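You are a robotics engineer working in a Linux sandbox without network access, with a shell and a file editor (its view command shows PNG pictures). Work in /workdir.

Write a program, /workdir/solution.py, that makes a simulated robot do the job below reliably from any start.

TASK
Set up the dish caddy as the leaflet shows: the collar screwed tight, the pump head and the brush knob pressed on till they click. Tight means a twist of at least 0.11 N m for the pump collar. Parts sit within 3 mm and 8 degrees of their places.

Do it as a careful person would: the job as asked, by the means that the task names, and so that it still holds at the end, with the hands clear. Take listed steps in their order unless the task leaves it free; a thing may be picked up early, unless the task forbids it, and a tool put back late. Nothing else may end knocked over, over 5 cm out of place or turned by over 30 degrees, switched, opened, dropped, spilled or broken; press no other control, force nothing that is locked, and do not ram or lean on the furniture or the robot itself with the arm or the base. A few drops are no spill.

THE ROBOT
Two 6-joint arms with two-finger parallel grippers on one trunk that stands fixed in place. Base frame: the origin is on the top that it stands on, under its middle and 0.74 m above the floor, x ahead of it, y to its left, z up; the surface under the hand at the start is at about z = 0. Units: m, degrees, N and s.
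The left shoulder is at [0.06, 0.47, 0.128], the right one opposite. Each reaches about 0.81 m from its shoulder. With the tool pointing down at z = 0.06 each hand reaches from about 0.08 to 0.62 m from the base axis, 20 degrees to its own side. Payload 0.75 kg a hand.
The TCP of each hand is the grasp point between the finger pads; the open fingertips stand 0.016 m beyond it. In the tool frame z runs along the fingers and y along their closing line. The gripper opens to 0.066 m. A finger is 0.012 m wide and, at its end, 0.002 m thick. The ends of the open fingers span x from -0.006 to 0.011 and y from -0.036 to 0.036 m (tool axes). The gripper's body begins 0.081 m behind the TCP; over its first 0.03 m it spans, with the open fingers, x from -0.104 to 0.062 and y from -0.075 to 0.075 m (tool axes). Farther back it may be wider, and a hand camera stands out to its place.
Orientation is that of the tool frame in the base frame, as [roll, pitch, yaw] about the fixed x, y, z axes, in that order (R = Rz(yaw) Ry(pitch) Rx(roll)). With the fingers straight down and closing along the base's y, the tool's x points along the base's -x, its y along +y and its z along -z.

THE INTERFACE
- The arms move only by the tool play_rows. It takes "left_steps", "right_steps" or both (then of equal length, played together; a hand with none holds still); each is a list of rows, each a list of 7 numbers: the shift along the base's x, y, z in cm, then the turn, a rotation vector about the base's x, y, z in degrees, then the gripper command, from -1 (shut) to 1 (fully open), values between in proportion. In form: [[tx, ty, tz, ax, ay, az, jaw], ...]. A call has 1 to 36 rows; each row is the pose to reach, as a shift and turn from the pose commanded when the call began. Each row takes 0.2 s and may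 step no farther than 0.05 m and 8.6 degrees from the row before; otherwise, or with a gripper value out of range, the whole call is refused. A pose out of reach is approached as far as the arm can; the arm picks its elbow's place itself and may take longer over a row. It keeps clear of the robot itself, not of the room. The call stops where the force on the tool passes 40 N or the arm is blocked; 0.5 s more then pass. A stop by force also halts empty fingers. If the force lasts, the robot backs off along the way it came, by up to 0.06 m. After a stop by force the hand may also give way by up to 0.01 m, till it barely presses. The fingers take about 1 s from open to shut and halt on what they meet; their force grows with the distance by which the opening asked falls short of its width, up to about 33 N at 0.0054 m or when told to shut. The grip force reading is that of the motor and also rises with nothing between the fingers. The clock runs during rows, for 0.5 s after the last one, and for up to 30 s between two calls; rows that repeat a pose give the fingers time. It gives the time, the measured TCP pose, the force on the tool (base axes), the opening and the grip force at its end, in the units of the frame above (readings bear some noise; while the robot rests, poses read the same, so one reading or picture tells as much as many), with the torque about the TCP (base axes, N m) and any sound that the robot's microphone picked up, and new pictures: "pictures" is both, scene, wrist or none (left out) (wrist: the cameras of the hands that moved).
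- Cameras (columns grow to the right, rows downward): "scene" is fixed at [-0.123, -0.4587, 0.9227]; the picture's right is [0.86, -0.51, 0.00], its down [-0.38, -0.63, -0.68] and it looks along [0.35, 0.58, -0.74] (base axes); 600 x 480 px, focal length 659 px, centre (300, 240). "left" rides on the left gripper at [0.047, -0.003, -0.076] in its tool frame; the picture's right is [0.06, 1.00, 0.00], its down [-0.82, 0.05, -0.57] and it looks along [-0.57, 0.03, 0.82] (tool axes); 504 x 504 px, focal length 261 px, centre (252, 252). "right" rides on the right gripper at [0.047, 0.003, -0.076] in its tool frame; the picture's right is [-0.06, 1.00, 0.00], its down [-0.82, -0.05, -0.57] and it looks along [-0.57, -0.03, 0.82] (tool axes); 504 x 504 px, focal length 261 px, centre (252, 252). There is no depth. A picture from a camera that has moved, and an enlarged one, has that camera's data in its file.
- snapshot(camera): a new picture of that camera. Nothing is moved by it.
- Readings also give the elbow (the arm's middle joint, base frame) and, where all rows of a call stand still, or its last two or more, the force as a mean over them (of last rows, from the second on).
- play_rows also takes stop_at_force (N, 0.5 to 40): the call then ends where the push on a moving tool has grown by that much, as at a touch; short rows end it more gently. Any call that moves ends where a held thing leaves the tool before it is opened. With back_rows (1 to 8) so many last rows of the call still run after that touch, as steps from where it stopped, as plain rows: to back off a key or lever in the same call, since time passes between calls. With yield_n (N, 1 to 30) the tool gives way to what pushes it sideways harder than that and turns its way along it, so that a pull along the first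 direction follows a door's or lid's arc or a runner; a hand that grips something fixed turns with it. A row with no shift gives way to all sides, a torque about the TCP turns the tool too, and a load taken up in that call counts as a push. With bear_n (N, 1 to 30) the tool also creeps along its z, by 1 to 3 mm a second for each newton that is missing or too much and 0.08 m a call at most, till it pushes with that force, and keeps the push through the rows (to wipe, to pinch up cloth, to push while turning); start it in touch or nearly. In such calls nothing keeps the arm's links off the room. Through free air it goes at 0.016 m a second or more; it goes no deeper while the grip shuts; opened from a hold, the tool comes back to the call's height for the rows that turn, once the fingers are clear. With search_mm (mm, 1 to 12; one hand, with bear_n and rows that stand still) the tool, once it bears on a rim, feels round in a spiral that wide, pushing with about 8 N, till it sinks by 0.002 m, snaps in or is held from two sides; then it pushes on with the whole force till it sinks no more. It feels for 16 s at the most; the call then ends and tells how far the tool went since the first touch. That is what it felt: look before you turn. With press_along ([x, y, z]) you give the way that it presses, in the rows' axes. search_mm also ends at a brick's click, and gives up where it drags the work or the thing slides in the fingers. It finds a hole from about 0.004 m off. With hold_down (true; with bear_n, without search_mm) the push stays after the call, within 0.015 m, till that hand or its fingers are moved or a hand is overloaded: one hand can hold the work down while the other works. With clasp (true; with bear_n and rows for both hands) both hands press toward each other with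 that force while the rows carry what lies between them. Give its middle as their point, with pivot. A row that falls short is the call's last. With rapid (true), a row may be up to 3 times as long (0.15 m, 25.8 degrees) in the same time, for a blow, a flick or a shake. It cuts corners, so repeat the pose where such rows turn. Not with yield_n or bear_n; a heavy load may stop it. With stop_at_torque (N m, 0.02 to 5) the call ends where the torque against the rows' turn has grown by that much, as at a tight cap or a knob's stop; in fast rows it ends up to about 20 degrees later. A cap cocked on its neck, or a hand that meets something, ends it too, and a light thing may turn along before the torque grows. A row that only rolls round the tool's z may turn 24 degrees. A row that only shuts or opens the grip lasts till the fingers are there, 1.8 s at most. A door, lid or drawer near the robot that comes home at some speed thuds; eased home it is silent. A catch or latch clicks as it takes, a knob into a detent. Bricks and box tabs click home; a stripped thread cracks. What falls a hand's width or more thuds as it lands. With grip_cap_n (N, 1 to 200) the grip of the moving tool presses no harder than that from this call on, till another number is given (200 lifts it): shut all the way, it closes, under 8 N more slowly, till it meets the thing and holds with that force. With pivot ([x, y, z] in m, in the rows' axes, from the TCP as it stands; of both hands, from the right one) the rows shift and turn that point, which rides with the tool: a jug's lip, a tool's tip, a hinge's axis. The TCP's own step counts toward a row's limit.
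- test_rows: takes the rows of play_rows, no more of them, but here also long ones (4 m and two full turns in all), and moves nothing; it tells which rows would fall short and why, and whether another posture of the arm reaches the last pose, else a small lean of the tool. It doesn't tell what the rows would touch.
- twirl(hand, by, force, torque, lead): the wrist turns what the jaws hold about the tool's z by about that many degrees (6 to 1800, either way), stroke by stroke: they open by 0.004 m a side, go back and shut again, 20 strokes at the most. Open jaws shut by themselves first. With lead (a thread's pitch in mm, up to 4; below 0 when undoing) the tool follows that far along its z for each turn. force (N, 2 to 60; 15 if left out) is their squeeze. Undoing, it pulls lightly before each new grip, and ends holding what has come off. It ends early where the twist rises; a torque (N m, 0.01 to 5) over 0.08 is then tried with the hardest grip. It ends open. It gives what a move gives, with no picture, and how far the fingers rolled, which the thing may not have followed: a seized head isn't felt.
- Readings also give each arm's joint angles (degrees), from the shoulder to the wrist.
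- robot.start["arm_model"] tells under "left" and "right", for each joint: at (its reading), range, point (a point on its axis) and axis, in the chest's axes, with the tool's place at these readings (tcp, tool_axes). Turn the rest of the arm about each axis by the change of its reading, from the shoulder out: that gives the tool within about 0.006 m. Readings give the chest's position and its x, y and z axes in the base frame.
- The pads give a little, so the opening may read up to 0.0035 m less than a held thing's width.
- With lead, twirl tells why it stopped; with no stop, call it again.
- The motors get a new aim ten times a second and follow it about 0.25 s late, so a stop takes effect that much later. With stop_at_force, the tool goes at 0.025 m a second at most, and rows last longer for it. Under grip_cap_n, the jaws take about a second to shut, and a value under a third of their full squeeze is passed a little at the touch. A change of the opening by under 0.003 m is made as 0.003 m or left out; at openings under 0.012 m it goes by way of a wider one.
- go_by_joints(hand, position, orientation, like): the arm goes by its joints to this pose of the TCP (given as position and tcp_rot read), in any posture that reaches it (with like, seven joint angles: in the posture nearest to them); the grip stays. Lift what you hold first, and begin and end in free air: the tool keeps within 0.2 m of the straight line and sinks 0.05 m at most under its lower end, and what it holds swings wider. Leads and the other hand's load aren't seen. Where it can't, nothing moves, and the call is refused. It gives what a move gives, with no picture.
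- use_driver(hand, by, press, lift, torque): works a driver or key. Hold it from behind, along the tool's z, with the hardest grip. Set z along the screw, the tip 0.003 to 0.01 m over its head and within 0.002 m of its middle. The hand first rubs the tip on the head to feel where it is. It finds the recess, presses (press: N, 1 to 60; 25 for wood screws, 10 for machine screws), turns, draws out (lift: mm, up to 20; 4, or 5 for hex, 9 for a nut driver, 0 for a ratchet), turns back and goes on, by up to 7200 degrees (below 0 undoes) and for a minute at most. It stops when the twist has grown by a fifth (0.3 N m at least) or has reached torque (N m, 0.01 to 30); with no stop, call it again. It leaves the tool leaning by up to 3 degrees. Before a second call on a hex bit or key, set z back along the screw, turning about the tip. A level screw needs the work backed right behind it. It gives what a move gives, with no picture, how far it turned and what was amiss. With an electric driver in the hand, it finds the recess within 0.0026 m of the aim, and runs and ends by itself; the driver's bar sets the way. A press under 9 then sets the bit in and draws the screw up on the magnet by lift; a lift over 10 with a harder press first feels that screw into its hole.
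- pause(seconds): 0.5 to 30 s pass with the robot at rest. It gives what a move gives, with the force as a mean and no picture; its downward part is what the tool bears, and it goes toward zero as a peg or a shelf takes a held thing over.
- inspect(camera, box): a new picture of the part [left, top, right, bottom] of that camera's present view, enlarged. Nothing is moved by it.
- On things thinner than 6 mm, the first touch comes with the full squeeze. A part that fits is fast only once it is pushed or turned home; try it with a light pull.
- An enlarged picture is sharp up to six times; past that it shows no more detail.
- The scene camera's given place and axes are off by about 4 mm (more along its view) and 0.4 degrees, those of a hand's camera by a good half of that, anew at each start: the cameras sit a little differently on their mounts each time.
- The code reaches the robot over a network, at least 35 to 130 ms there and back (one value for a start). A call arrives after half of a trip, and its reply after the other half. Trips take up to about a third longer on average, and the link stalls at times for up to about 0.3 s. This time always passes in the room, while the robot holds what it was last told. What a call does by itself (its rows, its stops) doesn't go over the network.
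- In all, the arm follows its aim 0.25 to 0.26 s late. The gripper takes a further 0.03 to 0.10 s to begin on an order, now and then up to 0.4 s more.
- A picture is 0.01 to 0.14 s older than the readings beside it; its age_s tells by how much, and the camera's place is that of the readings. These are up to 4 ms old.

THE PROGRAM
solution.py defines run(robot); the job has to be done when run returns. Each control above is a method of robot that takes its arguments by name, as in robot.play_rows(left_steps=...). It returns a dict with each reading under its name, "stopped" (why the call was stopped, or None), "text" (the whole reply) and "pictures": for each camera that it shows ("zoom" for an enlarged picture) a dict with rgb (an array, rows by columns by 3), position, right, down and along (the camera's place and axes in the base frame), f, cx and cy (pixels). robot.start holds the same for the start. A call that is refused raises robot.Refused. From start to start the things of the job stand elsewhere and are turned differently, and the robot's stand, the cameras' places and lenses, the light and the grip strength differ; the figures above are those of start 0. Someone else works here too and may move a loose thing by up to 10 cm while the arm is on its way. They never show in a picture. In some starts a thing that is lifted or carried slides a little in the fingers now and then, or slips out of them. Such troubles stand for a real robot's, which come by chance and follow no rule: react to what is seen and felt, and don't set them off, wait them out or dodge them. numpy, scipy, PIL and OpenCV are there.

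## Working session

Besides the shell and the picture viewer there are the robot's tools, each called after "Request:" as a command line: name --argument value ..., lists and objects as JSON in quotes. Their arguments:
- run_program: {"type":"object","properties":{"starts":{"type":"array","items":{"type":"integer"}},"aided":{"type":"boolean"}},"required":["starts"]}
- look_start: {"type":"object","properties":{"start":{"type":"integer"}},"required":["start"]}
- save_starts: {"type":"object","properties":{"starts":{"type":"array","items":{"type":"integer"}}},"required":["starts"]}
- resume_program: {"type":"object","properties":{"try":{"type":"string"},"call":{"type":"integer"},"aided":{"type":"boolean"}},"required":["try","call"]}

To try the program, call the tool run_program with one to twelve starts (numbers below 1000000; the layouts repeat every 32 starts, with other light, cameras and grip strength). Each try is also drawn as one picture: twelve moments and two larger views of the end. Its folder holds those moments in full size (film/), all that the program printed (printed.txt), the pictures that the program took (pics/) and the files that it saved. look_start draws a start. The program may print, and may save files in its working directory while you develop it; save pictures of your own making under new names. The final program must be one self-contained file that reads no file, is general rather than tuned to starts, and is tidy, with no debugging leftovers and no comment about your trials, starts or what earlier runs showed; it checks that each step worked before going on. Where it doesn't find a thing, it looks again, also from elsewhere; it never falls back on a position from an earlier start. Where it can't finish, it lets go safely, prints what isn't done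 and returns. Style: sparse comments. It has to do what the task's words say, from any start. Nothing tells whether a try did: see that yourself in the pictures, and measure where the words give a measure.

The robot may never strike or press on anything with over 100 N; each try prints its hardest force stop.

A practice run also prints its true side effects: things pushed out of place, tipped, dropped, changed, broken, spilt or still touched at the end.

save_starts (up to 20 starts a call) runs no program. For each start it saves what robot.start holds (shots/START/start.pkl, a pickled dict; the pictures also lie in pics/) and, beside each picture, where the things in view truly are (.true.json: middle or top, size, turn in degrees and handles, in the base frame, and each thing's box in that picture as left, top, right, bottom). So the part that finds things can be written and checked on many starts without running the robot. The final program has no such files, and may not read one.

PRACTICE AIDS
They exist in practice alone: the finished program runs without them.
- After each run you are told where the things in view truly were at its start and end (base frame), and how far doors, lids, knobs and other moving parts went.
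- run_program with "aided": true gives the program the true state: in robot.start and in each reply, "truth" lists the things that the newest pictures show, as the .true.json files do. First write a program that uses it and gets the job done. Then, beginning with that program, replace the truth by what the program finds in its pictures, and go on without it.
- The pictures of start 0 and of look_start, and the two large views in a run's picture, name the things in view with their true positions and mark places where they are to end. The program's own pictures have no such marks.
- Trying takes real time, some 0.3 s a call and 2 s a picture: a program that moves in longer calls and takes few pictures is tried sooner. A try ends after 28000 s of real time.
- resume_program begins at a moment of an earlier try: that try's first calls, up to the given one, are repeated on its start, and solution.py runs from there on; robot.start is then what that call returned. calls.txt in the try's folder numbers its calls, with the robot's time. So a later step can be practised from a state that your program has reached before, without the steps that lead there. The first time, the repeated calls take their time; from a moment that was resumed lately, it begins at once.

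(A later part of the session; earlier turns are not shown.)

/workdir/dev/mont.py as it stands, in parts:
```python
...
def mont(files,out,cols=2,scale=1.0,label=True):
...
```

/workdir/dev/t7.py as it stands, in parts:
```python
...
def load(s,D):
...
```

```bash
cd /workdir; cat src/a_geometry.py src/c_vision.py
```

```text
"""Sets up the dish caddy.

Every part is an outline model fitted to the hand camera's pictures. The caddy
serves as the gauge for the hand's true pose, and the joints are steered with
their friction allowed for.
"""
import itertools

import cv2
import numpy as np
from scipy import ndimage
from scipy.spatial.transform import Rotation

MM = 1e-3
DEG = np.pi / 180


# ---------------------------------------------------------------- geometry

def pose(position=(0, 0, 0), rotation=None, yaw=0.0):
    T = np.eye(4)
    T[:3, 3] = position
    if rotation is None:
        T[:2, :2] = [[np.cos(yaw), -np.sin(yaw)], [np.sin(yaw), np.cos(yaw)]]
    else:
        T[:3, :3] = rotation
    return T


def turn(rotvec):
    return cv2.Rodrigues(np.array(rotvec, float))[0]


def rotvec_of(R):
    return Rotation.from_matrix(R).as_rotvec()


def inv(T):
    return pose(-T[:3, :3].T @ T[:3, 3], T[:3, :3].T)


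def apply(T, points):
    return points @ T[:3, :3].T + T[:3, 3]


def twist(v):
    return pose(v[:3], turn(v[3:]))


def untwist(T):
    return np.r_[T[:3, 3], rotvec_of(T[:3, :3])]


def shifted(T, by):
    return pose(T[:3, 3] + by, T[:3, :3])


def raised(T, dz):
    return shifted(T, (0, 0, dz))


def yaw_of(T):
    return np.arctan2(T[1, 0], T[0, 0])


def tilt_of(T):
    return np.arccos(np.clip(T[2, 2], -1, 1))


def wrap(angle, period=2 * np.pi):
    return (angle + period / 2) % period - period / 2


def unit(v):
    return v / (np.linalg.norm(v, axis=-1, keepdims=True) + 1e-12)


def spread(xy, z, tilt, yaw):
    """Standard deviations of a pose, given in mm and degrees."""
    return np.array([xy * MM, xy * MM, z * MM, tilt * DEG, tilt * DEG, yaw * DEG])


def ring(z, radius, hx=None, hy=None, edge=1.0):
    """A circle or rounded rectangle, in mm; edge is how well it shows in a picture."""
    return z * MM, radius * MM, (hx or radius) * MM, (hy or radius) * MM, edge


class Loft:
    """A solid, or a hole, swept through level rings."""

    CORNERS = ((1, 1), (-1, 1), (-1, -1), (1, -1))

    def __init__(self, *rings, at=(0, 0), hole=False, sides=1.0):
        self.rings, self.at, self.hole, self.sides = np.array(rings), np.array(at) * MM, hole, sides
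        self.round = np.allclose(self.rings[:, 1], self.rings[:, 2])

    def distance(self, points):
        z, heights = points[..., 2], self.rings[:, 0]
        r, hx, hy = (np.interp(z, heights, self.rings[:, k]) for k in (1, 2, 3))
        x = np.abs(points[..., 0] - self.at[0]) - hx + r
        y = np.abs(points[..., 1] - self.at[1]) - hy + r
        side = np.hypot(np.maximum(x, 0), np.maximum(y, 0)) + np.minimum(np.maximum(x, y), 0) - r
        end = np.maximum(heights[0] - z, z - heights[-1])
        return np.hypot(np.maximum(side, 0), np.maximum(end, 0)) + np.minimum(np.maximum(side, end), 0)

    def rim(self, index, step):
        z, r, hx, hy, edge = self.rings[index]
        angles, centres = [], []
        arc = max(int(np.pi / 2 * r / step), 7 if self.round else 1)
        for k, corner in enumerate(self.CORNERS):
            a = np.array([hx - r, hy - r]) * corner
            b = np.array([hx - r, hy - r]) * self.CORNERS[(k + 1) % 4]
            n = int(np.linalg.norm(b - a) / step)
            angles += [(k + (i + 0.5) / arc) * np.pi / 2 for i in range(arc)] + [(k + 1) * np.pi / 2] * n
            centres += [a] * arc + [a + (b - a) * (i + 0.5) / n for i in range(n)]
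        c, s, one = np.cos(angles), np.sin(angles), np.ones(len(angles))
        return np.c_[self.at + centres + r * np.c_[c, s], z * one, -s, c, 0 * one, edge * one]

    def limbs(self, eye, step):
        """The outline of the side as seen from eye."""
        found = []
        for low, high in zip(self.rings, self.rings[1:]):
            n = int((high[0] - low[0]) / step)
            if n == 0 or self.hole or not self.sides:
                continue
            slope = (low[1] - high[1]) / (high[0] - low[0])
            for corner in [(0, 0)] if self.round else self.CORNERS:
                a, b = (self.at + (r[2:4] - r[1]) * corner for r in (low, high))
                to_eye = eye[:2] - a
                cos = (low[1] - slope * (eye[2] - low[0])) / np.hypot(*to_eye)
                for sign in (1, -1) if abs(cos) < 1 else ():
                    angle = np.arctan2(to_eye[1], to_eye[0]) + sign * np.arccos(cos)
                    out = np.array([np.cos(angle), np.sin(angle)])
                    if np.all(out * corner >= 0):
                        found.append(segment(np.r_[a + low[1] * out, low[0]],
                                             np.r_[b + high[1] * out, high[0]], n, self.sides))
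        return found


def segment(a, b, n, weight=1.0):
    """Edge samples, each a row of point, direction and weight."""
    t = (np.arange(n)[:, None] + 0.5) / n
    return np.c_[a + (b - a) * t, np.tile(np.r_[unit(b - a), weight], (n, 1))]


class Shape:
    RAY = np.r_[np.arange(1, 40, 1.3), np.arange(40, 130, 3)] * MM

    def __init__(self, *lofts, step=2.0):
        self.lofts, self.step = lofts, step * MM
        self.solids = [loft for loft in lofts if not loft.hole]
        self.rims = np.vstack([loft.rim(i, self.step) for loft in lofts
                               for i in np.flatnonzero(loft.rings[:, 4])])
        self.skin = np.vstack([loft.rim(i, 3 * self.step)[:, :3] for loft in self.solids
                               for i in range(len(loft.rings))])
        self.height = self.skin[:, 2].max()
        self.radius = np.hypot(*self.skin[:, :2].T).max()

    def distance(self, points):
        return np.min([loft.distance(points) for loft in self.solids], axis=0)

    def hides(self, points, eye):
        """Which of the points this shape covers as seen from eye."""
        middle = np.array([0, 0, self.height / 2])
        size = np.hypot(self.radius, self.height / 2)
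        ray = unit(eye - points)
        along = np.sum((middle - points) * ray, axis=1)
        near = np.linalg.norm(points + ray * np.maximum(along, 0)[:, None] - middle, axis=1) < size
        begin = np.maximum(along[near] - size, 0)
        probe = points[near, None] + ray[near, None] * (begin[:, None] + self.RAY)[..., None]
        inside = np.zeros(probe.shape[:2], bool)
        for loft in self.lofts:
            d = loft.distance(probe)
            inside = inside & (d > 0.15 * MM) if loft.hole else inside | (d < -0.15 * MM)
        near[near] = inside.any(axis=1)
        return near

    def edges(self, eye):
        return np.vstack([self.rims] + [limb for loft in self.lofts for limb in loft.limbs(eye, self.step)])
from a_geometry import *  #dev


# ------------------------------------------------------------------ vision

FINGER_OUTLINE = np.array([[15.0, 15.4, -15], [8.7, 1.6, 16.5], [8.7, 0, 16.5],
                           [-1.2, 0, 16.6], [-21.9, 5.8, -40]]) * MM
FINGER_BULK = np.array([[-1.2, 0, 16.6], [8.7, 0, 16.5], [8.7, 1.7, 16.5], [-1.2, 1.7, 16.6],
                        [-23, 5.5, -42], [22, 5.5, -42], [20, 27, -42], [-23, 27, -42],
                        [-22, 5.5, -65], [26, 5.5, -52], [26, 27, -52], [-22, 27, -65]]) * MM


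class Frame:
    """A pose in a parent frame, with the standard deviations of its estimate."""

    def __init__(self, T, parent=None, sigma=None):
        self.T, self.parent, self.sigma = T, parent, sigma

    def chain(self):
        return [self] + (self.parent.chain() if self.parent else [])

    def world(self):
        return self.parent.world() @ self.T if self.parent else self.T


class View:
    """A picture and the frame of its camera."""

    def __init__(self, picture, camera, opening=None):
        self.rgb, self.f, self.camera = picture["rgb"], picture["f"], camera
        self.centre = np.array([picture["cx"], picture["cy"]]) - 0.5
        self.image = cv2.GaussianBlur(self.rgb.astype(np.float32), (0, 0), 0.6)
        self.opening = opening
        self.clear = np.ones(self.rgb.shape[:2], np.uint8)
        if opening is not None:
            self.mask_fingers()

    def mask_fingers(self):
        self.clear[:] = 1
        for side in (1, -1):
            corners = (FINGER_BULK + (0, self.opening / 2, 0)) * (1, side, 1)
            pixels = self.project(apply(inv(self.camera.T), corners))
            cv2.fillConvexPoly(self.clear, cv2.convexHull(np.round(pixels).astype(np.int32)), 0)
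        margin = 2 * int(1.5 + self.f / 260) + 1
        self.clear = cv2.erode(self.clear, np.ones((margin, margin), np.uint8))

    def project(self, points):
        return points[..., :2] / np.maximum(points[..., 2:], 1e-3) * self.f + self.centre

    def pixels(self, points):
        return self.project(apply(inv(self.camera.world()), points))

    def shows(self, pixels):
        h, w = self.clear.shape
        x, y = np.moveaxis(np.round(np.clip(pixels, 0, (w - 1, h - 1))).astype(int), -1, 0)
        return (x > 2) & (y > 2) & (x < w - 3) & (y < h - 3) & (self.clear[y, x] > 0)

    def sample(self, pixels):
        pixels = pixels.astype(np.float32)
        return cv2.remap(self.image, pixels[..., 0], pixels[..., 1], cv2.INTER_CUBIC,
                         borderMode=cv2.BORDER_REPLICATE)

    def normals(self, T, edges):
        pixels = self.project(apply(T, edges[:, :3]))
        along = unit(self.project(apply(T, edges[:, :3] + edges[:, 3:6] * 1e-4)) - pixels)
        return pixels, np.c_[along[:, 1], -along[:, 0]]

    def slopes(self, pixels, normal, offsets):
        """The change of colour across each edge sample, at these offsets along its normal."""
        line = pixels[:, None] + normal[:, None] * offsets[None, :, None]
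        along = np.c_[-normal[:, 1], normal[:, 0]][:, None]
        profile = sum(self.sample(line + k * along) for k in (-1.2, 0, 1.2)) / 3
        return profile[:, 2:] - profile[:, :-2], profile[:, 1:-1]


def peak(strength, score, offsets):
    """Place and height of the best local maximum in each row."""
    is_peak = (strength[:, 1:-1] >= strength[:, :-2]) & (strength[:, 1:-1] > strength[:, 2:])
    score = score[:, 1:-1] * is_peak
    k, rows = score.argmax(axis=1) + 1, np.arange(len(score))
    a, b, c = strength[rows, k - 1], strength[rows, k], strength[rows, k + 1]
    place = offsets[k] + np.clip(0.25 * (a - c) / np.minimum(a - 2 * b + c, -1e-6), -0.25, 0.25)
    return place, b * (score.max(axis=1) > 0)


class Match:
    """Edge samples of a frame, each with the line in the picture that it should lie on."""

    def __init__(self, view, frame, points, targets, normal, weight):
        self.view, self.frame, self.points = view, frame, points
        self.targets, self.normal, self.weight = targets, normal, weight

    def residuals(self):
        in_camera = apply(inv(self.view.camera.world()) @ self.frame.world(), self.points)
        return np.sum((self.view.project(in_camera) - self.targets) * self.normal, axis=1), in_camera

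    def linearise(self, free):
        error, p = self.residuals()
        slope = np.c_[self.normal, -np.sum(self.normal * p[:, :2], axis=1) / p[:, 2]] * self.view.f / p[:, 2:]
        J = np.zeros((len(error), 6 * len(free)))
        for sign, frame in ((1, self.frame), (-1, self.view.camera)):
            for link in frame.chain():
                if link in free:
                    T = inv(link.world()) @ self.view.camera.world()
                    force, k = slope @ T[:3, :3].T, 6 * free.index(link)
                    J[:, k:k + 6] += sign * np.c_[force, np.cross(apply(T, p), force)]
        return error, J


def visible_edges(view, thing, others):
    T, eye = thing.world(), view.camera.world()[:3, 3]
    edges = thing.shape.edges(apply(inv(T), eye))
    in_camera = apply(inv(view.camera.world()) @ T, edges[:, :3])
    edges = edges[view.shows(view.project(in_camera)) & (in_camera[:, 2] > 0.02)]
    for other in dict.fromkeys([thing, *others]):
        if len(edges):
            back = inv(other.world())
            edges = edges[~other.shape.hides(apply(back @ T, edges[:, :3]), apply(back, eye))]
    return edges


def match_edges(view, frame, edges, reach):
    pixels, normal = view.normals(inv(view.camera.world()) @ frame.world(), edges)
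    offsets = np.arange(-np.ceil(reach) - 1, np.ceil(reach) + 1.01, 0.5)
    strength = np.linalg.norm(view.slopes(pixels, normal, offsets)[0], axis=2)
    offsets = offsets[1:-1]
    place, height = peak(strength, np.sqrt(strength) * np.exp(-(offsets / reach) ** 2), offsets)
    targets = pixels + normal * place[:, None]
    weight = edges[:, 6] * np.clip((height - 2) / 10, 0, 1) * view.shows(targets)
    return Match(view, frame, edges[:, :3], targets, normal, weight)


def solve(matches, priors, scale, rounds=3):
    """Move the frames in priors so that the matches agree; returns their covariance."""
    free = list(priors)
    stiffness = np.concatenate([priors[frame][1] for frame in free]) ** -2.0
    for _ in range(rounds):
        H = np.diag(stiffness)
        b = stiffness * np.concatenate([untwist(inv(priors[frame][0]) @ frame.T) for frame in free])
        for match in matches:
            error, J = match.linearise(free)
            weight = match.weight / (1 + (error / scale) ** 2) ** 2
            H += J.T @ (J * weight[:, None])
            b += J.T @ (weight * error)
        for frame, step in zip(free, np.linalg.solve(H, -b).reshape(-1, 6)):
            frame.T = frame.T @ twist(step)
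    return np.linalg.inv(H)
```

```bash
cd /workdir; cat dev/dims2.py dev/kin0.py dev/t6.py dev/t7.py dev/t8.py; cat solution.py
```

```text
import sys;sys.path.insert(0,'/workdir/src')
from a_geometry import *
D0=dict(
caddy=dict(hx=96.7,hy=46.4,r=10.6,z=33.7,sx=-63.5,sh=25.2,sr=4.3,rx=4.1,rr=27.5,bx=67.4,bhx=19.25,bhy=38.05,br=3.7),
bottle=dict(h=24.7,r=4,z=87.5,nr=11.7,ni=8.3,zb=1.5,zt=103),
pump=dict(tr=2.6,z0=66,z1=72,br=7.3,z2=90,z3=92.5,fr=12,ur=6,z4=110,sr=4),
holder=dict(r=22,z=46,hr=4.5),
cup=dict(r=26.8,ri=24,z=26,zb=1.5),
brush=dict(r=22,z0=22,z1=34,r1=20,z2=36,pr=6,zt=45.5),
basket=dict(hx=18.7,hy=37.7,r=3,ix=17,iy=36,z=46,zb=1.5),
sponge=dict(hx=13.7,hy=32.7,r=3,z=71.3,zb=1.5),
collar=dict(r=16.3,rt=15.7,z=16,hr=6.7,z1=14),
head=dict(r=11,z=17,w=3.7,z0=10,z1=16,l=36,zb=0),
knob=dict(r=17,z0=18,r1=14,z=28,zb=1.5),
)
def make(n,d):
    g=type('d',(),d)
    if n=='caddy': return Shape(Loft(ring(0,12,97,47,0),ring(g.z,g.r,g.hx,g.hy),sides=0),Loft(ring(10,g.sr,g.sh,g.sh,0),ring(g.z,g.sr,g.sh,g.sh),ring(40,g.sr,g.sh,g.sh,0),at=(g.sx,0),hole=True),Loft(ring(20,g.rr,edge=0),ring(g.z,g.rr),ring(40,g.rr,edge=0),at=(g.rx,0),hole=True),Loft(ring(10,g.br,g.bhx,g.bhy,0),ring(g.z,g.br,g.bhx,g.bhy),ring(40,g.br,g.bhx,g.bhy,0),at=(g.bx,0),hole=True),step=3)
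    if n=='bottle': return Shape(Loft(ring(g.zb,g.r,g.h,g.h,.5),ring(g.z,g.r,g.h,g.h)),Loft(ring(g.z,g.nr,edge=.3),ring(g.zt,g.nr)),Loft(ring(20,g.ni,edge=0),ring(g.zt,g.ni),ring(110,g.ni,edge=0),hole=True),step=3)
    if n=='pump': return Shape(Loft(ring(0,g.tr,edge=0),ring(g.z0,g.tr,edge=0),ring(g.z1,g.br,edge=.5),ring(g.z2,g.br,edge=0)),Loft(ring(g.z2,g.fr),ring(g.z3,g.fr)),Loft(ring(g.z3,g.ur,edge=0),ring(g.z4,g.ur,edge=.5)),Loft(ring(g.z4,g.sr,edge=0),ring(120,g.sr,edge=.5)))
    if n=='holder': return Shape(Loft(ring(0,g.r,edge=.5),ring(g.z,g.r)),Loft(ring(8,g.hr,edge=0),ring(g.z,g.hr),ring(50,g.hr,edge=0),hole=True))
    if n=='cup': return Shape(Loft(ring(g.zb,g.r,edge=.5),ring(g.z,g.r)),Loft(ring(3,g.ri,edge=0),ring(g.z,g.ri),ring(30,g.ri,edge=0),hole=True))
    if n=='brush': return Shape(Loft(ring(0,20,edge=0),ring(g.z0,20,edge=0),sides=0),Loft(ring(g.z0,g.r),ring(g.z1,g.r),ring(g.z2,g.r1,edge=0)),Loft(ring(g.z2,g.pr,edge=.5),ring(g.zt,g.pr,edge=.5)))
    if n=='basket': return Shape(Loft(ring(g.zb,g.r,g.hx,g.hy,.5),ring(g.z,g.r,g.hx,g.hy)),Loft(ring(3,1,g.ix,g.iy,0),ring(g.z,1,g.ix,g.iy),ring(50,1,g.ix,g.iy,0),hole=True))
    if n=='sponge': return Shape(Loft(ring(g.zb,g.r,g.hx,g.hy,.5),ring(g.z,g.r,g.hx,g.hy)))
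    if n=='collar': return Shape(Loft(ring(0,g.r,edge=.7),ring(g.z1,g.r,edge=0),ring(g.z,g.rt)),Loft(ring(-1,g.hr,edge=0),ring(g.z,g.hr),ring(20,g.hr,edge=0),hole=True))
    if n=='head': return Shape(Loft(ring(g.zb,g.r,edge=.5),ring(g.z,g.r)),Loft(ring(g.z0,1,g.w,(g.l-8)/2,.3),ring(g.z1,1,g.w,(g.l-8)/2),at=(0,-(g.l+8)/2)))
    if n=='knob': return Shape(Loft(ring(g.zb,g.r,edge=.7),ring(g.z0,g.r,edge=0),ring(g.z,g.r1)))
NAME={'stoneware caddy':'caddy','amber soap bottle':'bottle','soap pump':'pump','drip cup':'cup','pot brush':'brush','sponge basket':'basket','dry orange sponge':'sponge','pump collar':'collar','pump head':'head','brush knob':'knob','wooden pump holder':'holder'}
def truepose(t):
    n=NAME[t['name']];T=pose([*t['centre'][:2],t['foot_top_z'][0]],yaw=t['yaw']*DEG)
    if n=='head': T=T@pose([0,.0125,0])
    return T
from vis0 import *
class Kin:
    def __init__(s,st,hand='left'):
        m=st['arm_model'][hand];k=[i for i,a in enumerate(m['axis']) if any(a)]
        c=np.array(st['chest position'])
        s.k=k;s.q0=np.radians(m['at'])[k];s.pts=np.array(m['point'])[k]+c
        s.ax=np.array(m['axis'])[k];s.ax/=np.linalg.norm(s.ax,axis=1)[:,None]
        s.T0=pose(np.array(m['tcp'])+c,Rot.from_matrix(np.array(m['tool_axes']).T).as_matrix())
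    def fk(s,q):
        T=np.eye(4);A=[];P=[]
        Rs=Rot.from_rotvec(s.ax*(q-s.q0)[:,None]).as_matrix()
        for R,a,p in zip(Rs,s.ax,s.pts):
            A.append(T[:3,:3]@a);P.append(apply(T,p));T=T@pose(p-R@p,R)
        T=T@s.T0;A=np.array(A)
        return T,np.vstack([np.cross(A,T[:3,3]-np.array(P)).T,A.T])
    def ik(s,T,q):
        q=q.copy()
        for i in range(30):
            F,J=s.fk(q);e=np.r_[T[:3,3]-F[:3,3],Rot.from_matrix(T[:3,:3]@F[:3,:3].T).as_rotvec()]
            d=np.linalg.solve(J.T@J+1e-6*np.eye(6),J.T@e);q+=d*min(1,.5/(np.abs(d).max()+1e-12))
            if np.abs(e).max()<1e-6:break
        return q
def read(r,h='left'): return pose(r[h+'_position'],Rot.from_euler('xyz',r[h+'_tcp_rot'],degrees=True).as_matrix())
from dims import *
from kin0 import *
import pickle
from scipy.optimize import least_squares
from scipy.sparse import lil_matrix
np.set_printoptions(precision=2,suppress=True,linewidth=220)
# finger outline fit
obs=[]
def add(r,h,grp):
    v=View(r['pictures'][h]);obs.append((v,inv(v.T)@read(r,h),r[h+'_gripper_width']/2,grp,h))
for s in range(32):
    st=pickle.load(open(f'../shots/{s}/start.pkl','rb'))
    for h in('left','right'): add(st,h,(s,h))
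for s in(0,1,2,7,13):
    for e in pickle.load(open(f'../runs/006_start{s}/log.pkl','rb')):
        if e[0]=='jaw' and not e[3]['stopped']: add(e[3],e[1],(s,e[1]))
for h in('left','right'):
    X=np.array([untwist(inv(o[1])) for o in obs if o[4]==h]);print(h,'mount',(X.mean(0)*1e3),X.std(0)*1e3)
G=sorted({o[3] for o in obs})
def pts(p,h,s):
    xa,za,xb,zb,y0,y1,xc,yc,xd,yd=p*1e-3
    A=np.array([xa,s*(h+y0),za]);B=np.array([xb,s*(h+y0),zb]);A2=np.array([xa,s*(h+y1),za]);C=np.array([xc,s*(h+yc),-.015]);D=np.array([xd,s*(h+yd),-.04])
    P=[];Dd=[]
    for a,b,n,t0,t1 in[(A2,C,14,.08,1),(A,B,6,.2,.8),(B,D,20,.05,1)]:
        t=np.linspace(t0,t1,n)[:,None];P.append(a+(b-a)*t);Dd.append(np.tile((b-a)/np.linalg.norm(b-a),(n,1)))
    return np.vstack(P),np.vstack(Dd)
def both(p,h): 
    a,b=pts(p,h,1),pts(p,h,-1);return np.vstack([a[0],b[0]]),np.vstack([a[1],b[1]])
p=np.array([8,16,-4,16,0,1.5,19,12,-22,2.]);p0=p.copy();X=np.zeros((len(G),6))
sig=np.array([.002]*3+[.004]*3)
def dmatch(v,T,P,D,L,sgn):
    uv=v.project(apply(T,P));t=v.project(apply(T,P+D*1e-4))-uv;t/=np.linalg.norm(t,axis=1)[:,None];n=np.c_[t[:,1],-t[:,0]]*sgn[:,None]
    s=np.arange(-L-1,L+1.01,.5);g=v.sample(uv[:,None]+n[:,None]*s[None,:,None]).mean(2)
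    d=(g[:,2:]-g[:,:-2])*(g[:,:-2]<120);s=s[1:-1];k=np.clip(d.argmax(1),1,len(s)-2);i=np.arange(len(k));a,b,c=d[i,k-1],d[i,k],d[i,k+1]
    return uv+n*(s[k]+np.clip(.25*(a-c)/np.minimum(a-2*b+c,-1e-6),-.5,.5))[:,None],n,np.clip(b/25,0,1)
sg=np.r_[np.ones(14),-np.ones(26)];sg=np.r_[sg,-sg]
for L in(16,10,6,3,2,2):
    M=[]
    for v,T,h,g,_ in obs:
        P,D=both(p,h);M.append(dmatch(v,T@twist(X[G.index(g)]),P,D,L,sg))
    def f(z):
        pp=z[:10];XX=z[10:].reshape(-1,6)*sig;R=[]
        for (v,T,h,g,_),(m,n,w) in zip(obs,M): R.append(w*((v.project(apply(T@twist(XX[G.index(g)]),both(pp,h)[0]))-m)*n).sum(1))
        return np.r_[np.concatenate(R),z[10:]*.5,(pp-p0)*.1]
    z=np.r_[p,(X/sig).ravel()]
    for it in range(3):
        r0=f(z);J=np.zeros((len(r0),len(z)));N=80*len(obs)
        for k in range(10): e=np.zeros(len(z));e[k]=1e-3;J[:,k]=(f(z+e)-r0)/1e-3
        for k in range(6):
            e=np.zeros(len(z));e[10+k::6]=1e-3;d=(f(z+e)-r0)/1e-3
            for i,o in enumerate(obs): J[80*i:80*i+80,10+6*G.index(o[3])+k]=d[80*i:80*i+80]
        J[N:N+len(G)*6,10:]=.5*np.eye(len(G)*6)
        W=np.ones(len(r0));W[:N]=1/(1+(r0[:N]/max(.4,L*.2))**2)
        z=z-np.linalg.solve(J.T@(J*W[:,None]),J.T@(W*r0))
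    r=type('r',(),dict(x=z,fun=f(z)))
    p=r.x[:10];X=r.x[10:].reshape(-1,6)*sig;print(L,p,np.median(np.abs(r.fun[:80*len(obs)])),X.mean(0)*1e3,X.std(0)*1e3)
for s in(0,1,2,7,13):print(s,X[G.index((s,'left'))]*1e3)
pickle.dump(dict(zip(G,X)),open('../tmp/mount.pkl','wb'))
from mont import mont
ims=[]
for v,T,h,g,_ in obs[64:67]+obs[21:22]:
    im=cv2.resize(v.rgb,None,fx=2,fy=2)
    for u in v.project(apply(T@twist(X[G.index(g)]),both(p,h)[0])): cv2.circle(im,(int(u[0]*2+1),int(u[1]*2+1)),2,(255,0,255),-1)
    ims.append(im[330:900,100:900])
mont(ims,'../tmp/c.png',2,.8)
from dims2 import *
from c_vision import *
from kin0 import Kin,read
import pickle
np.set_printoptions(precision=2,suppress=True,linewidth=220)
MOUNT=pickle.load(open('../tmp/mount.pkl','rb'))
def camT(p): return pose(p['position'],Rotation.from_matrix(np.array([p['right'],p['down'],p['along']]).T).as_matrix())
def load(s,D):
    L=pickle.load(open(f'../runs/006_start{s}/log.pkl','rb'));st=L[0][1]
    things={}
    for t in st['truth']:
        if t['name'] in NAME:
            n=NAME[t['name']];f=things[n]=Frame(truepose(t),sigma=spread(.3,.01,.01,.3));f.shape=make(n,D[n]);f.name=n;f.T0=f.T.copy()
    things['pump'].sigma=spread(1,.2,2,.3)
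    mt={h:Frame(inv(inv(camT(st['pictures'][h]))@read(st,h)@twist(MOUNT[s,h]))) for h in('left','right')}
    looks=[]
    for e in L[1:]:
        r=e[3]
        if e[0]=='zoom': looks[-1]['views'].append(View(r['pictures']['zoom'],looks[-1]['cam'],.066))
        elif e[0] in('survey','hover','jaw') and e[1] in r.get('pictures',{}) and not r['stopped']:
            h=e[1];tool=Frame(read(r,h));cam=Frame(mt[h].T,tool)
            looks.append(dict(h=h,tag=e[0],tool=tool,cam=cam,read=read(r,h),q=np.array(r[h+'_joint angles'])[[0,1,3,4,5,6]],views=[View(r['pictures'][h],cam,r[h+'_gripper_width'])]))
    return st,things,looks
def edges_of(lk,things): return [(v,t,e) for v in lk['views'] for t in things.values() for e in [visible_edges(v,t,things.values())] if len(e)>5]
def quality(M): return sum((m.weight*np.exp(-(m.residuals()[0]/.7)**2)).sum() for m in M)/max(1,sum(len(m.weight) for m in M))
if __name__=='__main__':
  out={}
  for s in(0,1,2,7,13):
    st,things,looks=load(s,D0);E={'left':None,'right':None}
    for lk in looks:
        tool=lk['tool'];best=None;h=lk['h']
        starts=[twist(np.r_[0,0,0,a,b,c]*DEG) for a in(-2,0,2) for b in(-2,0,2) for c in (-4,0,4)] if E[h] is None else [E[h]@twist(np.r_[0,0,0,a,b,0]*DEG) for a,b in[(0,0),(1.5,0),(-1.5,0),(0,1.5),(0,-1.5)]]
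        tool.T=lk['read']@starts[len(starts)//2];ed=[x for x in edges_of(lk,things) if x[0] is lk['views'][0]]
        if not ed: lk['ok']=0;continue
        for X in starts:
            tool.T=lk['read']@X
            for R in(10,6,3,2):
                M=[match_edges(v,t,e,R) for v,t,e in ed];solve(M,{tool:(lk['read'],spread(5,3,3,5))},R*.5,2)
            k=quality(M)
            if best is None or k>best[0]: best=k,tool.T
        tool.T=best[1];lk['ok']=best[0]
        if best[0]>.3:E[h]=inv(lk['read'])@tool.T
    good=[l for l in looks if l['ok']>.25]
    ed=[x for l in good for x in edges_of(l,things)]
    pri={l['tool']:(l['read'],spread(5,3,3,5)) for l in good}|{t:(t.T0,t.sigma) for t in things.values()}
    for R in(3,2):
        C=solve([match_edges(v,t,e,R*(v.f/261)**.5) for v,t,e in ed],pri,R*.5,2)
    for i,l in enumerate(good): l['C']=C[6*i:6*i+6,6*i:6*i+6]
    print(s,len(good),len(looks))
    for l in good:
        Rr=pose(yaw=l['q'][0]*DEG*(1 if l['h']=='left' else -1))[:3,:3];T=l['tool'].T
        if s in(1,7): print(l['h'][0],np.round(l['q']).astype(int),Rr@(T[:3,3]-l['read'][:3,3])*1e3,Rr@rotvec_of(T[:3,:3]@l['read'][:3,:3].T)/DEG,round(l['ok'],2))
    out[s]=dict(things={n:t.T for n,t in things.items()},looks=[dict(T=l['tool'].T,**{k:l.get(k) for k in('ok','h','q','read','C')}) for l in looks])
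  pickle.dump(out,open('../tmp/bundle.pkl','wb'))
from t7 import *
B=pickle.load(open('../tmp/bundle.pkl','rb'))
def basis(K,q,T):
    F,J=K.fk(q*DEG);R=T[:3,:3];A=np.kron(np.eye(2),R.T)
    g=-J[2]  # torque arm of a load at the TCP
    r=T[:3,3]-K.pts[0]
    base=np.block([[np.eye(3),np.cross(np.eye(3),r).T],[np.zeros((3,3)),np.eye(3)]])
    side=np.r_[0,0,0,0,0,0.];
    cm=np.cross(R@[-.03,0,0],[0,0,-1])@J[3:]
    return dict(joint=(A@J,[1.5*DEG]*6),basep=(A@base[:,:3],[3*MM]*3),baser=(A@base[:,3:],[.5*DEG]*3),
      grav=(A@J[:,[1,2,4]]*g[[1,2,4]],[2*DEG]*3),tool=(np.eye(6),spread(.5,.7,.3,.3)),
      wr=(A@J[:,[3,4]]*cm[[3,4]]/.03,[.3*DEG]*2),tcpr=(A@np.eye(6)[:,3:],[2*DEG]*3),
      gain=(A@J*(q-[45,0,90,0,90,0])*DEG,[.01]*6))
def reg(s,keys,show=False,noise=(.4,.4,.12,.12)):
    st=pickle.load(open(f'../shots/{s}/start.pkl','rb'));K=Kin(st,'left');rows=[]
    for l in B[s]['looks']:
        if l['h']!='left' or l['ok']<.4 or l['C'] is None: continue
        b=basis(K,l['q'],l['read']);X=np.hstack([b[k][0] for k in keys]);sg=np.concatenate([b[k][1] for k in keys])
        rows.append((X,untwist(inv(l['read'])@l['T']),np.linalg.inv(l['C']*.5+np.diag(spread(*noise)**2)),l))
    w=np.ones(len(rows))
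    for it in range(8):
        H=np.diag(sg**-2.)+sum(k*X.T@W@X for k,(X,y,W,_) in zip(w,rows));th=np.linalg.solve(H,sum(k*X.T@W@y for k,(X,y,W,_) in zip(w,rows)))
        chi=np.array([(y-X@th)@W@(y-X@th) for X,y,W,_ in rows]);w=1/(1+chi/8)
    if show: print(s,th*np.concatenate([[1e3 if k=='basep' or(k=='tool' and i<3) else 57.3 for i in range(len(b[k][1]))] for k in keys]),np.round(chi).astype(int))
    return np.log1p(chi/8).sum()*4+.5*(th**2/sg**2).sum()+.5*np.linalg.slogdet(H*np.outer(sg,sg))[1]
if __name__=='__main__':
  for keys in[['joint','tool'],['joint','tool','basep'],['joint','tool','basep','baser'],['joint','tool','basep','grav'],['joint','tool','basep','wr'],['joint','tool','basep','tcpr'],['joint','tool','basep','gain'],['joint','tool','basep','grav','wr','tcpr','gain']]:
    print(keys,np.array([reg(s,keys) for s in B]))
  for s in B: reg(s,['joint','tool','basep','grav'],True)
import numpy as np, pickle
from scipy.spatial.transform import Rotation as Rot
def pose(p=(0,0,0),R=None,yaw=0.):
    T=np.eye(4);T[:3,3]=p
    T[:3,:3]=Rot.from_euler('z',yaw,degrees=True).as_matrix() if R is None else R
    return T
def inv(T):
    return pose(-T[:3,:3].T@T[:3,3],T[:3,:3].T)
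def apply(T,P): return P@T[:3,:3].T+T[:3,3]
def twist(v): return pose(v[:3],Rot.from_rotvec(v[3:]).as_matrix())
def untwist(T): return np.r_[T[:3,3],Rot.from_matrix(T[:3,:3]).as_rotvec()]
class Kin:
    def __init__(s,st,hand='left'):
        m=st['arm_model'][hand];k=[i for i,a in enumerate(m['axis']) if any(a)]
        c=np.array(st['chest position'])
        s.k=k;s.q0=np.radians(m['at'])[k];s.pts=np.array(m['point'])[k]+c
        s.ax=np.array(m['axis'])[k];s.ax/=np.linalg.norm(s.ax,axis=1)[:,None]
        s.T0=pose(np.array(m['tcp'])+c,Rot.from_matrix(np.array(m['tool_axes']).T).as_matrix())
    def fk(s,q):
        T=np.eye(4);A=[];P=[]
        Rs=Rot.from_rotvec(s.ax*(q-s.q0)[:,None]).as_matrix()
        for R,a,p in zip(Rs,s.ax,s.pts):
            A.append(T[:3,:3]@a);P.append(apply(T,p));T=T@pose(p-R@p,R)
        T=T@s.T0;A=np.array(A)
        return T,np.vstack([np.cross(A,T[:3,3]-np.array(P)).T,A.T])
    def ik(s,T,q):
        q=q.copy()
        for i in range(30):
            F,J=s.fk(q);e=np.r_[T[:3,3]-F[:3,3],Rot.from_matrix(T[:3,:3]@F[:3,:3].T).as_rotvec()]
            d=np.linalg.solve(J.T@J+1e-6*np.eye(6),J.T@e);q+=d*min(1,.5/(np.abs(d).max()+1e-12))
            if np.abs(e).max()<1e-6:break
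        return q
def read(r,h='left'): return pose(r[h+'_position'],Rot.from_euler('xyz',r[h+'_tcp_rot'],degrees=True).as_matrix())
LOG=[]
def tool(p,yaw,lean=0):
    return pose(p,(Rot.from_euler('z',yaw,degrees=True)*Rot.from_euler('y',-lean,degrees=True)*Rot.from_euler('xyz',[180,0,180],degrees=True)).as_matrix())
def run(robot):
    st=robot.start;LOG.append(('start',st))
    S={h:dict(K=Kin(st,h),T=read(st,h)) for h in('left','right')}
    for s in S.values(): s['q']=s['K'].ik(s['T'],s['K'].q0)
    def go(h,p,roll,lean=0,tag='go',jaw=1,pic='wrist'):
        s=S[h];K=s['K'];sg=1 if h=='left' else -1
        az=np.degrees(np.arctan2(p[1]-.47*sg,p[0]-.06))
        q=K.ik(tool(p,az,lean),np.radians([-az*sg,0,90,0,90,0]));q[5]+=np.radians(roll)*sg
        if np.linalg.norm(K.fk(q)[0][:3,3]-p)>.002: print('unreachable',p);return
        n=max(3,int(np.degrees(np.abs(q-s['q']).max())/4)+1)
        Ts=[K.fk(s['q']+(q-s['q'])*k/n)[0] for k in range(1,n+1)];Ts+=Ts[-1:]*2
        while Ts:
            part,Ts=Ts[:24],Ts[24:]
            rows=[list((T[:3,3]-s['T'][:3,3])*100)+list(Rot.from_matrix(T[:3,:3]@s['T'][:3,:3].T).as_rotvec(degrees=True))+[jaw] for T in part]
            r=robot.play_rows(**{h+'_steps':rows},**({'pictures':pic} if pic and not Ts else {}));s['T']=part[-1]
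            if r['stopped']: print(r['stopped'],p)
        s['q']=q;LOG.append((tag,h,s['T'],r));return r
    def zoom(cam,box,tag):
        r=robot.inspect(camera=cam,box=[int(a) for a in box]);LOG.append((tag,cam,None,r))
    go('right',[.36,-.47,.3],0,pic=None)
    for j in(1,0,-.6): go('left',[.3,.3,.3],0,jaw=j,tag='jaw')
    for az,r_,ln in[(0,.33,-10),(-35,.25,-10),(-35,.42,0),(-60,.42,0),(-85,.33,0)]:
        a=np.radians(az);go('left',[.06+r_*np.cos(a),.47+r_*np.sin(a),.3],0,ln,'survey')
    tr={t['name']:t for t in st['truth']}
    rng=np.random.default_rng(int(st['left_position'][0]*1e4))
    for n in ['stoneware caddy','amber soap bottle','soap pump','drip cup','pot brush','sponge basket','dry orange sponge','pump collar','pump head','brush knob']:
        if n not in tr: continue
        t=tr[n];c=np.array(t['centre'][:2]);d=c-[.06,.47];r_=np.linalg.norm(d)
        lean=0 if r_<.53 else 30
        for roll in ([0,rng.choice([-1,1])*rng.uniform(40,150)] if .22<r_<.53 and np.hypot(*c)>.2 else [0]):
            r=go('left',[*([.06,.47]+d*min(1,.64/r_)),.17],roll,lean,'hover')
        if r is not None: zoom('left',[152,10,352,210],'zoom')
    for j in(1,0,-.6): go('right',[.3,-.2,.3],0,jaw=j,tag='jaw')
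    for p,ln in[([.3,-.05,.22],0),([.35,0,.2],30)]: go('right',p,0,ln,'hover')
    go('right',[.36,-.47,.3],0,pic=None)
    if abs(st['left_position'][0]-.3506)<.001:
        cam=st['pictures']['scene']
        for roll,lean in [(0,0),(-80,0),(100,0),(10,0),(0,80)]:
            p=np.array([.33,.15,.17]) ;go('left',p,roll+(0 if roll!=10 else 160),lean,'body',pic=None)
            v=p+[0,0,.07]-cam['position'];u=300+cam['f']*(v@cam['right'])/(v@cam['along']);w=240+cam['f']*(v@cam['down'])/(v@cam['along'])
            zoom('scene',[u-110,max(0,w-88),u+110,w+88],'bodyzoom')
    pickle.dump(LOG,open('log.pkl','wb'))
```

View /workdir/start0/pics/000_scene.png

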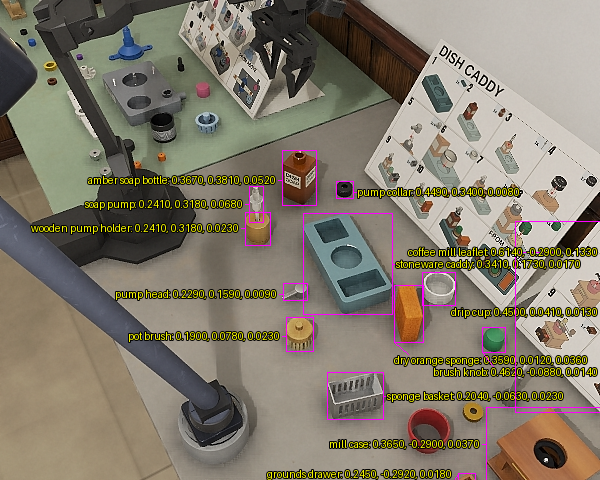

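```bash
cd /workdir; ls runs/004_start0/pics | head -60; ls runs/006_start1/pics | wc -l; ls pics | head; cat dev/mont.py; python3 -c "
import json
for t in json.load(open('shots/0/pics/000_scene.true.json')): print(t)
" 2>&1 | cut -c1-330 | head -40
```

```text
000_left.json
000_left.png
000_right.json
000_right.png
000_scene.json
000_scene.png
001_left.json
001_left.png
002_left.json
002_left.png
003_left.json
003_left.png
005_left.json
005_left.png
006_left.json
006_left.png
007_left.json
007_left.png
009_left.json
009_left.png
010_left.json
010_left.png
011_left.json
011_left.png
013_left.json
013_left.png
014_left.json
014_left.png
015_left.json
015_left.png
017_left.json
017_left.png
018_left.json
018_left.png
019_left.json
019_left.png
021_left.json
021_left.png
022_left.json
022_left.png
023_left.json
023_left.png
024_left.json
024_left.png
026_left.json
026_left.png
027_left.json
027_left.png
028_left.json
028_left.png
030_left.json
030_left.png
031_left.json
031_left.png
032_left.json
032_left.png
033_left.json
033_left.png
035_left.json
035_left.png
88
import sys
from PIL import Image, ImageDraw
def mont(files,out,cols=2,scale=1.0,label=True):
    ims=[Image.open(f).convert('RGB') if isinstance(f,str) else Image.fromarray(f) for f in files]
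    ims=[im.resize((int(im.width*scale),int(im.height*scale)),Image.LANCZOS) for im in ims]
    w=max(i.width for i in ims);h=max(i.height for i in ims)
    rows=(len(ims)+cols-1)//cols
    M=Image.new('RGB',(w*cols,h*rows))
    for k,im in enumerate(ims):
        M.paste(im,((k%cols)*w,(k//cols)*h))
        if label and isinstance(files[k],str):
            ImageDraw.Draw(M).text(((k%cols)*w+2,(k//cols)*h+2),'/'.join(files[k].split('/')[-3:]),fill=(255,255,0))
    M.save(out)
if __name__=='__main__':
    mont(sys.argv[4:],sys.argv[1],int(sys.argv[2]),float(sys.argv[3]))
time_s
things
```

```bash
cd /workdir/dev; cat > m1.py <<'E'
import pickle,sys
from mont import mont
ims=[]
for s in (0,7):
    L=pickle.load(open(f'../runs/006_start{s}/log.pkl','rb'))
    ims+=[e[3]['pictures']['left']['rgb'] for e in L[1:] if e[0]=='survey']
    ims.append(L[0][1]['pictures']['scene']['rgb'][:,:504])
mont(ims,'../tmp/a.png',4,.85)
ims=[]
for s in (0,7,13):
    L=pickle.load(open(f'../runs/006_start{s}/log.pkl','rb'))
    ims+=[e[3]['pictures']['zoom']['rgb'] for e in L[1:] if e[0]=='zoom']
print(ims[0].shape)
mont(ims,'../tmp/b.png',6,280/ims[0].shape[0])
E
python3 m1.py
```

```text
(504, 504, 3)
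```

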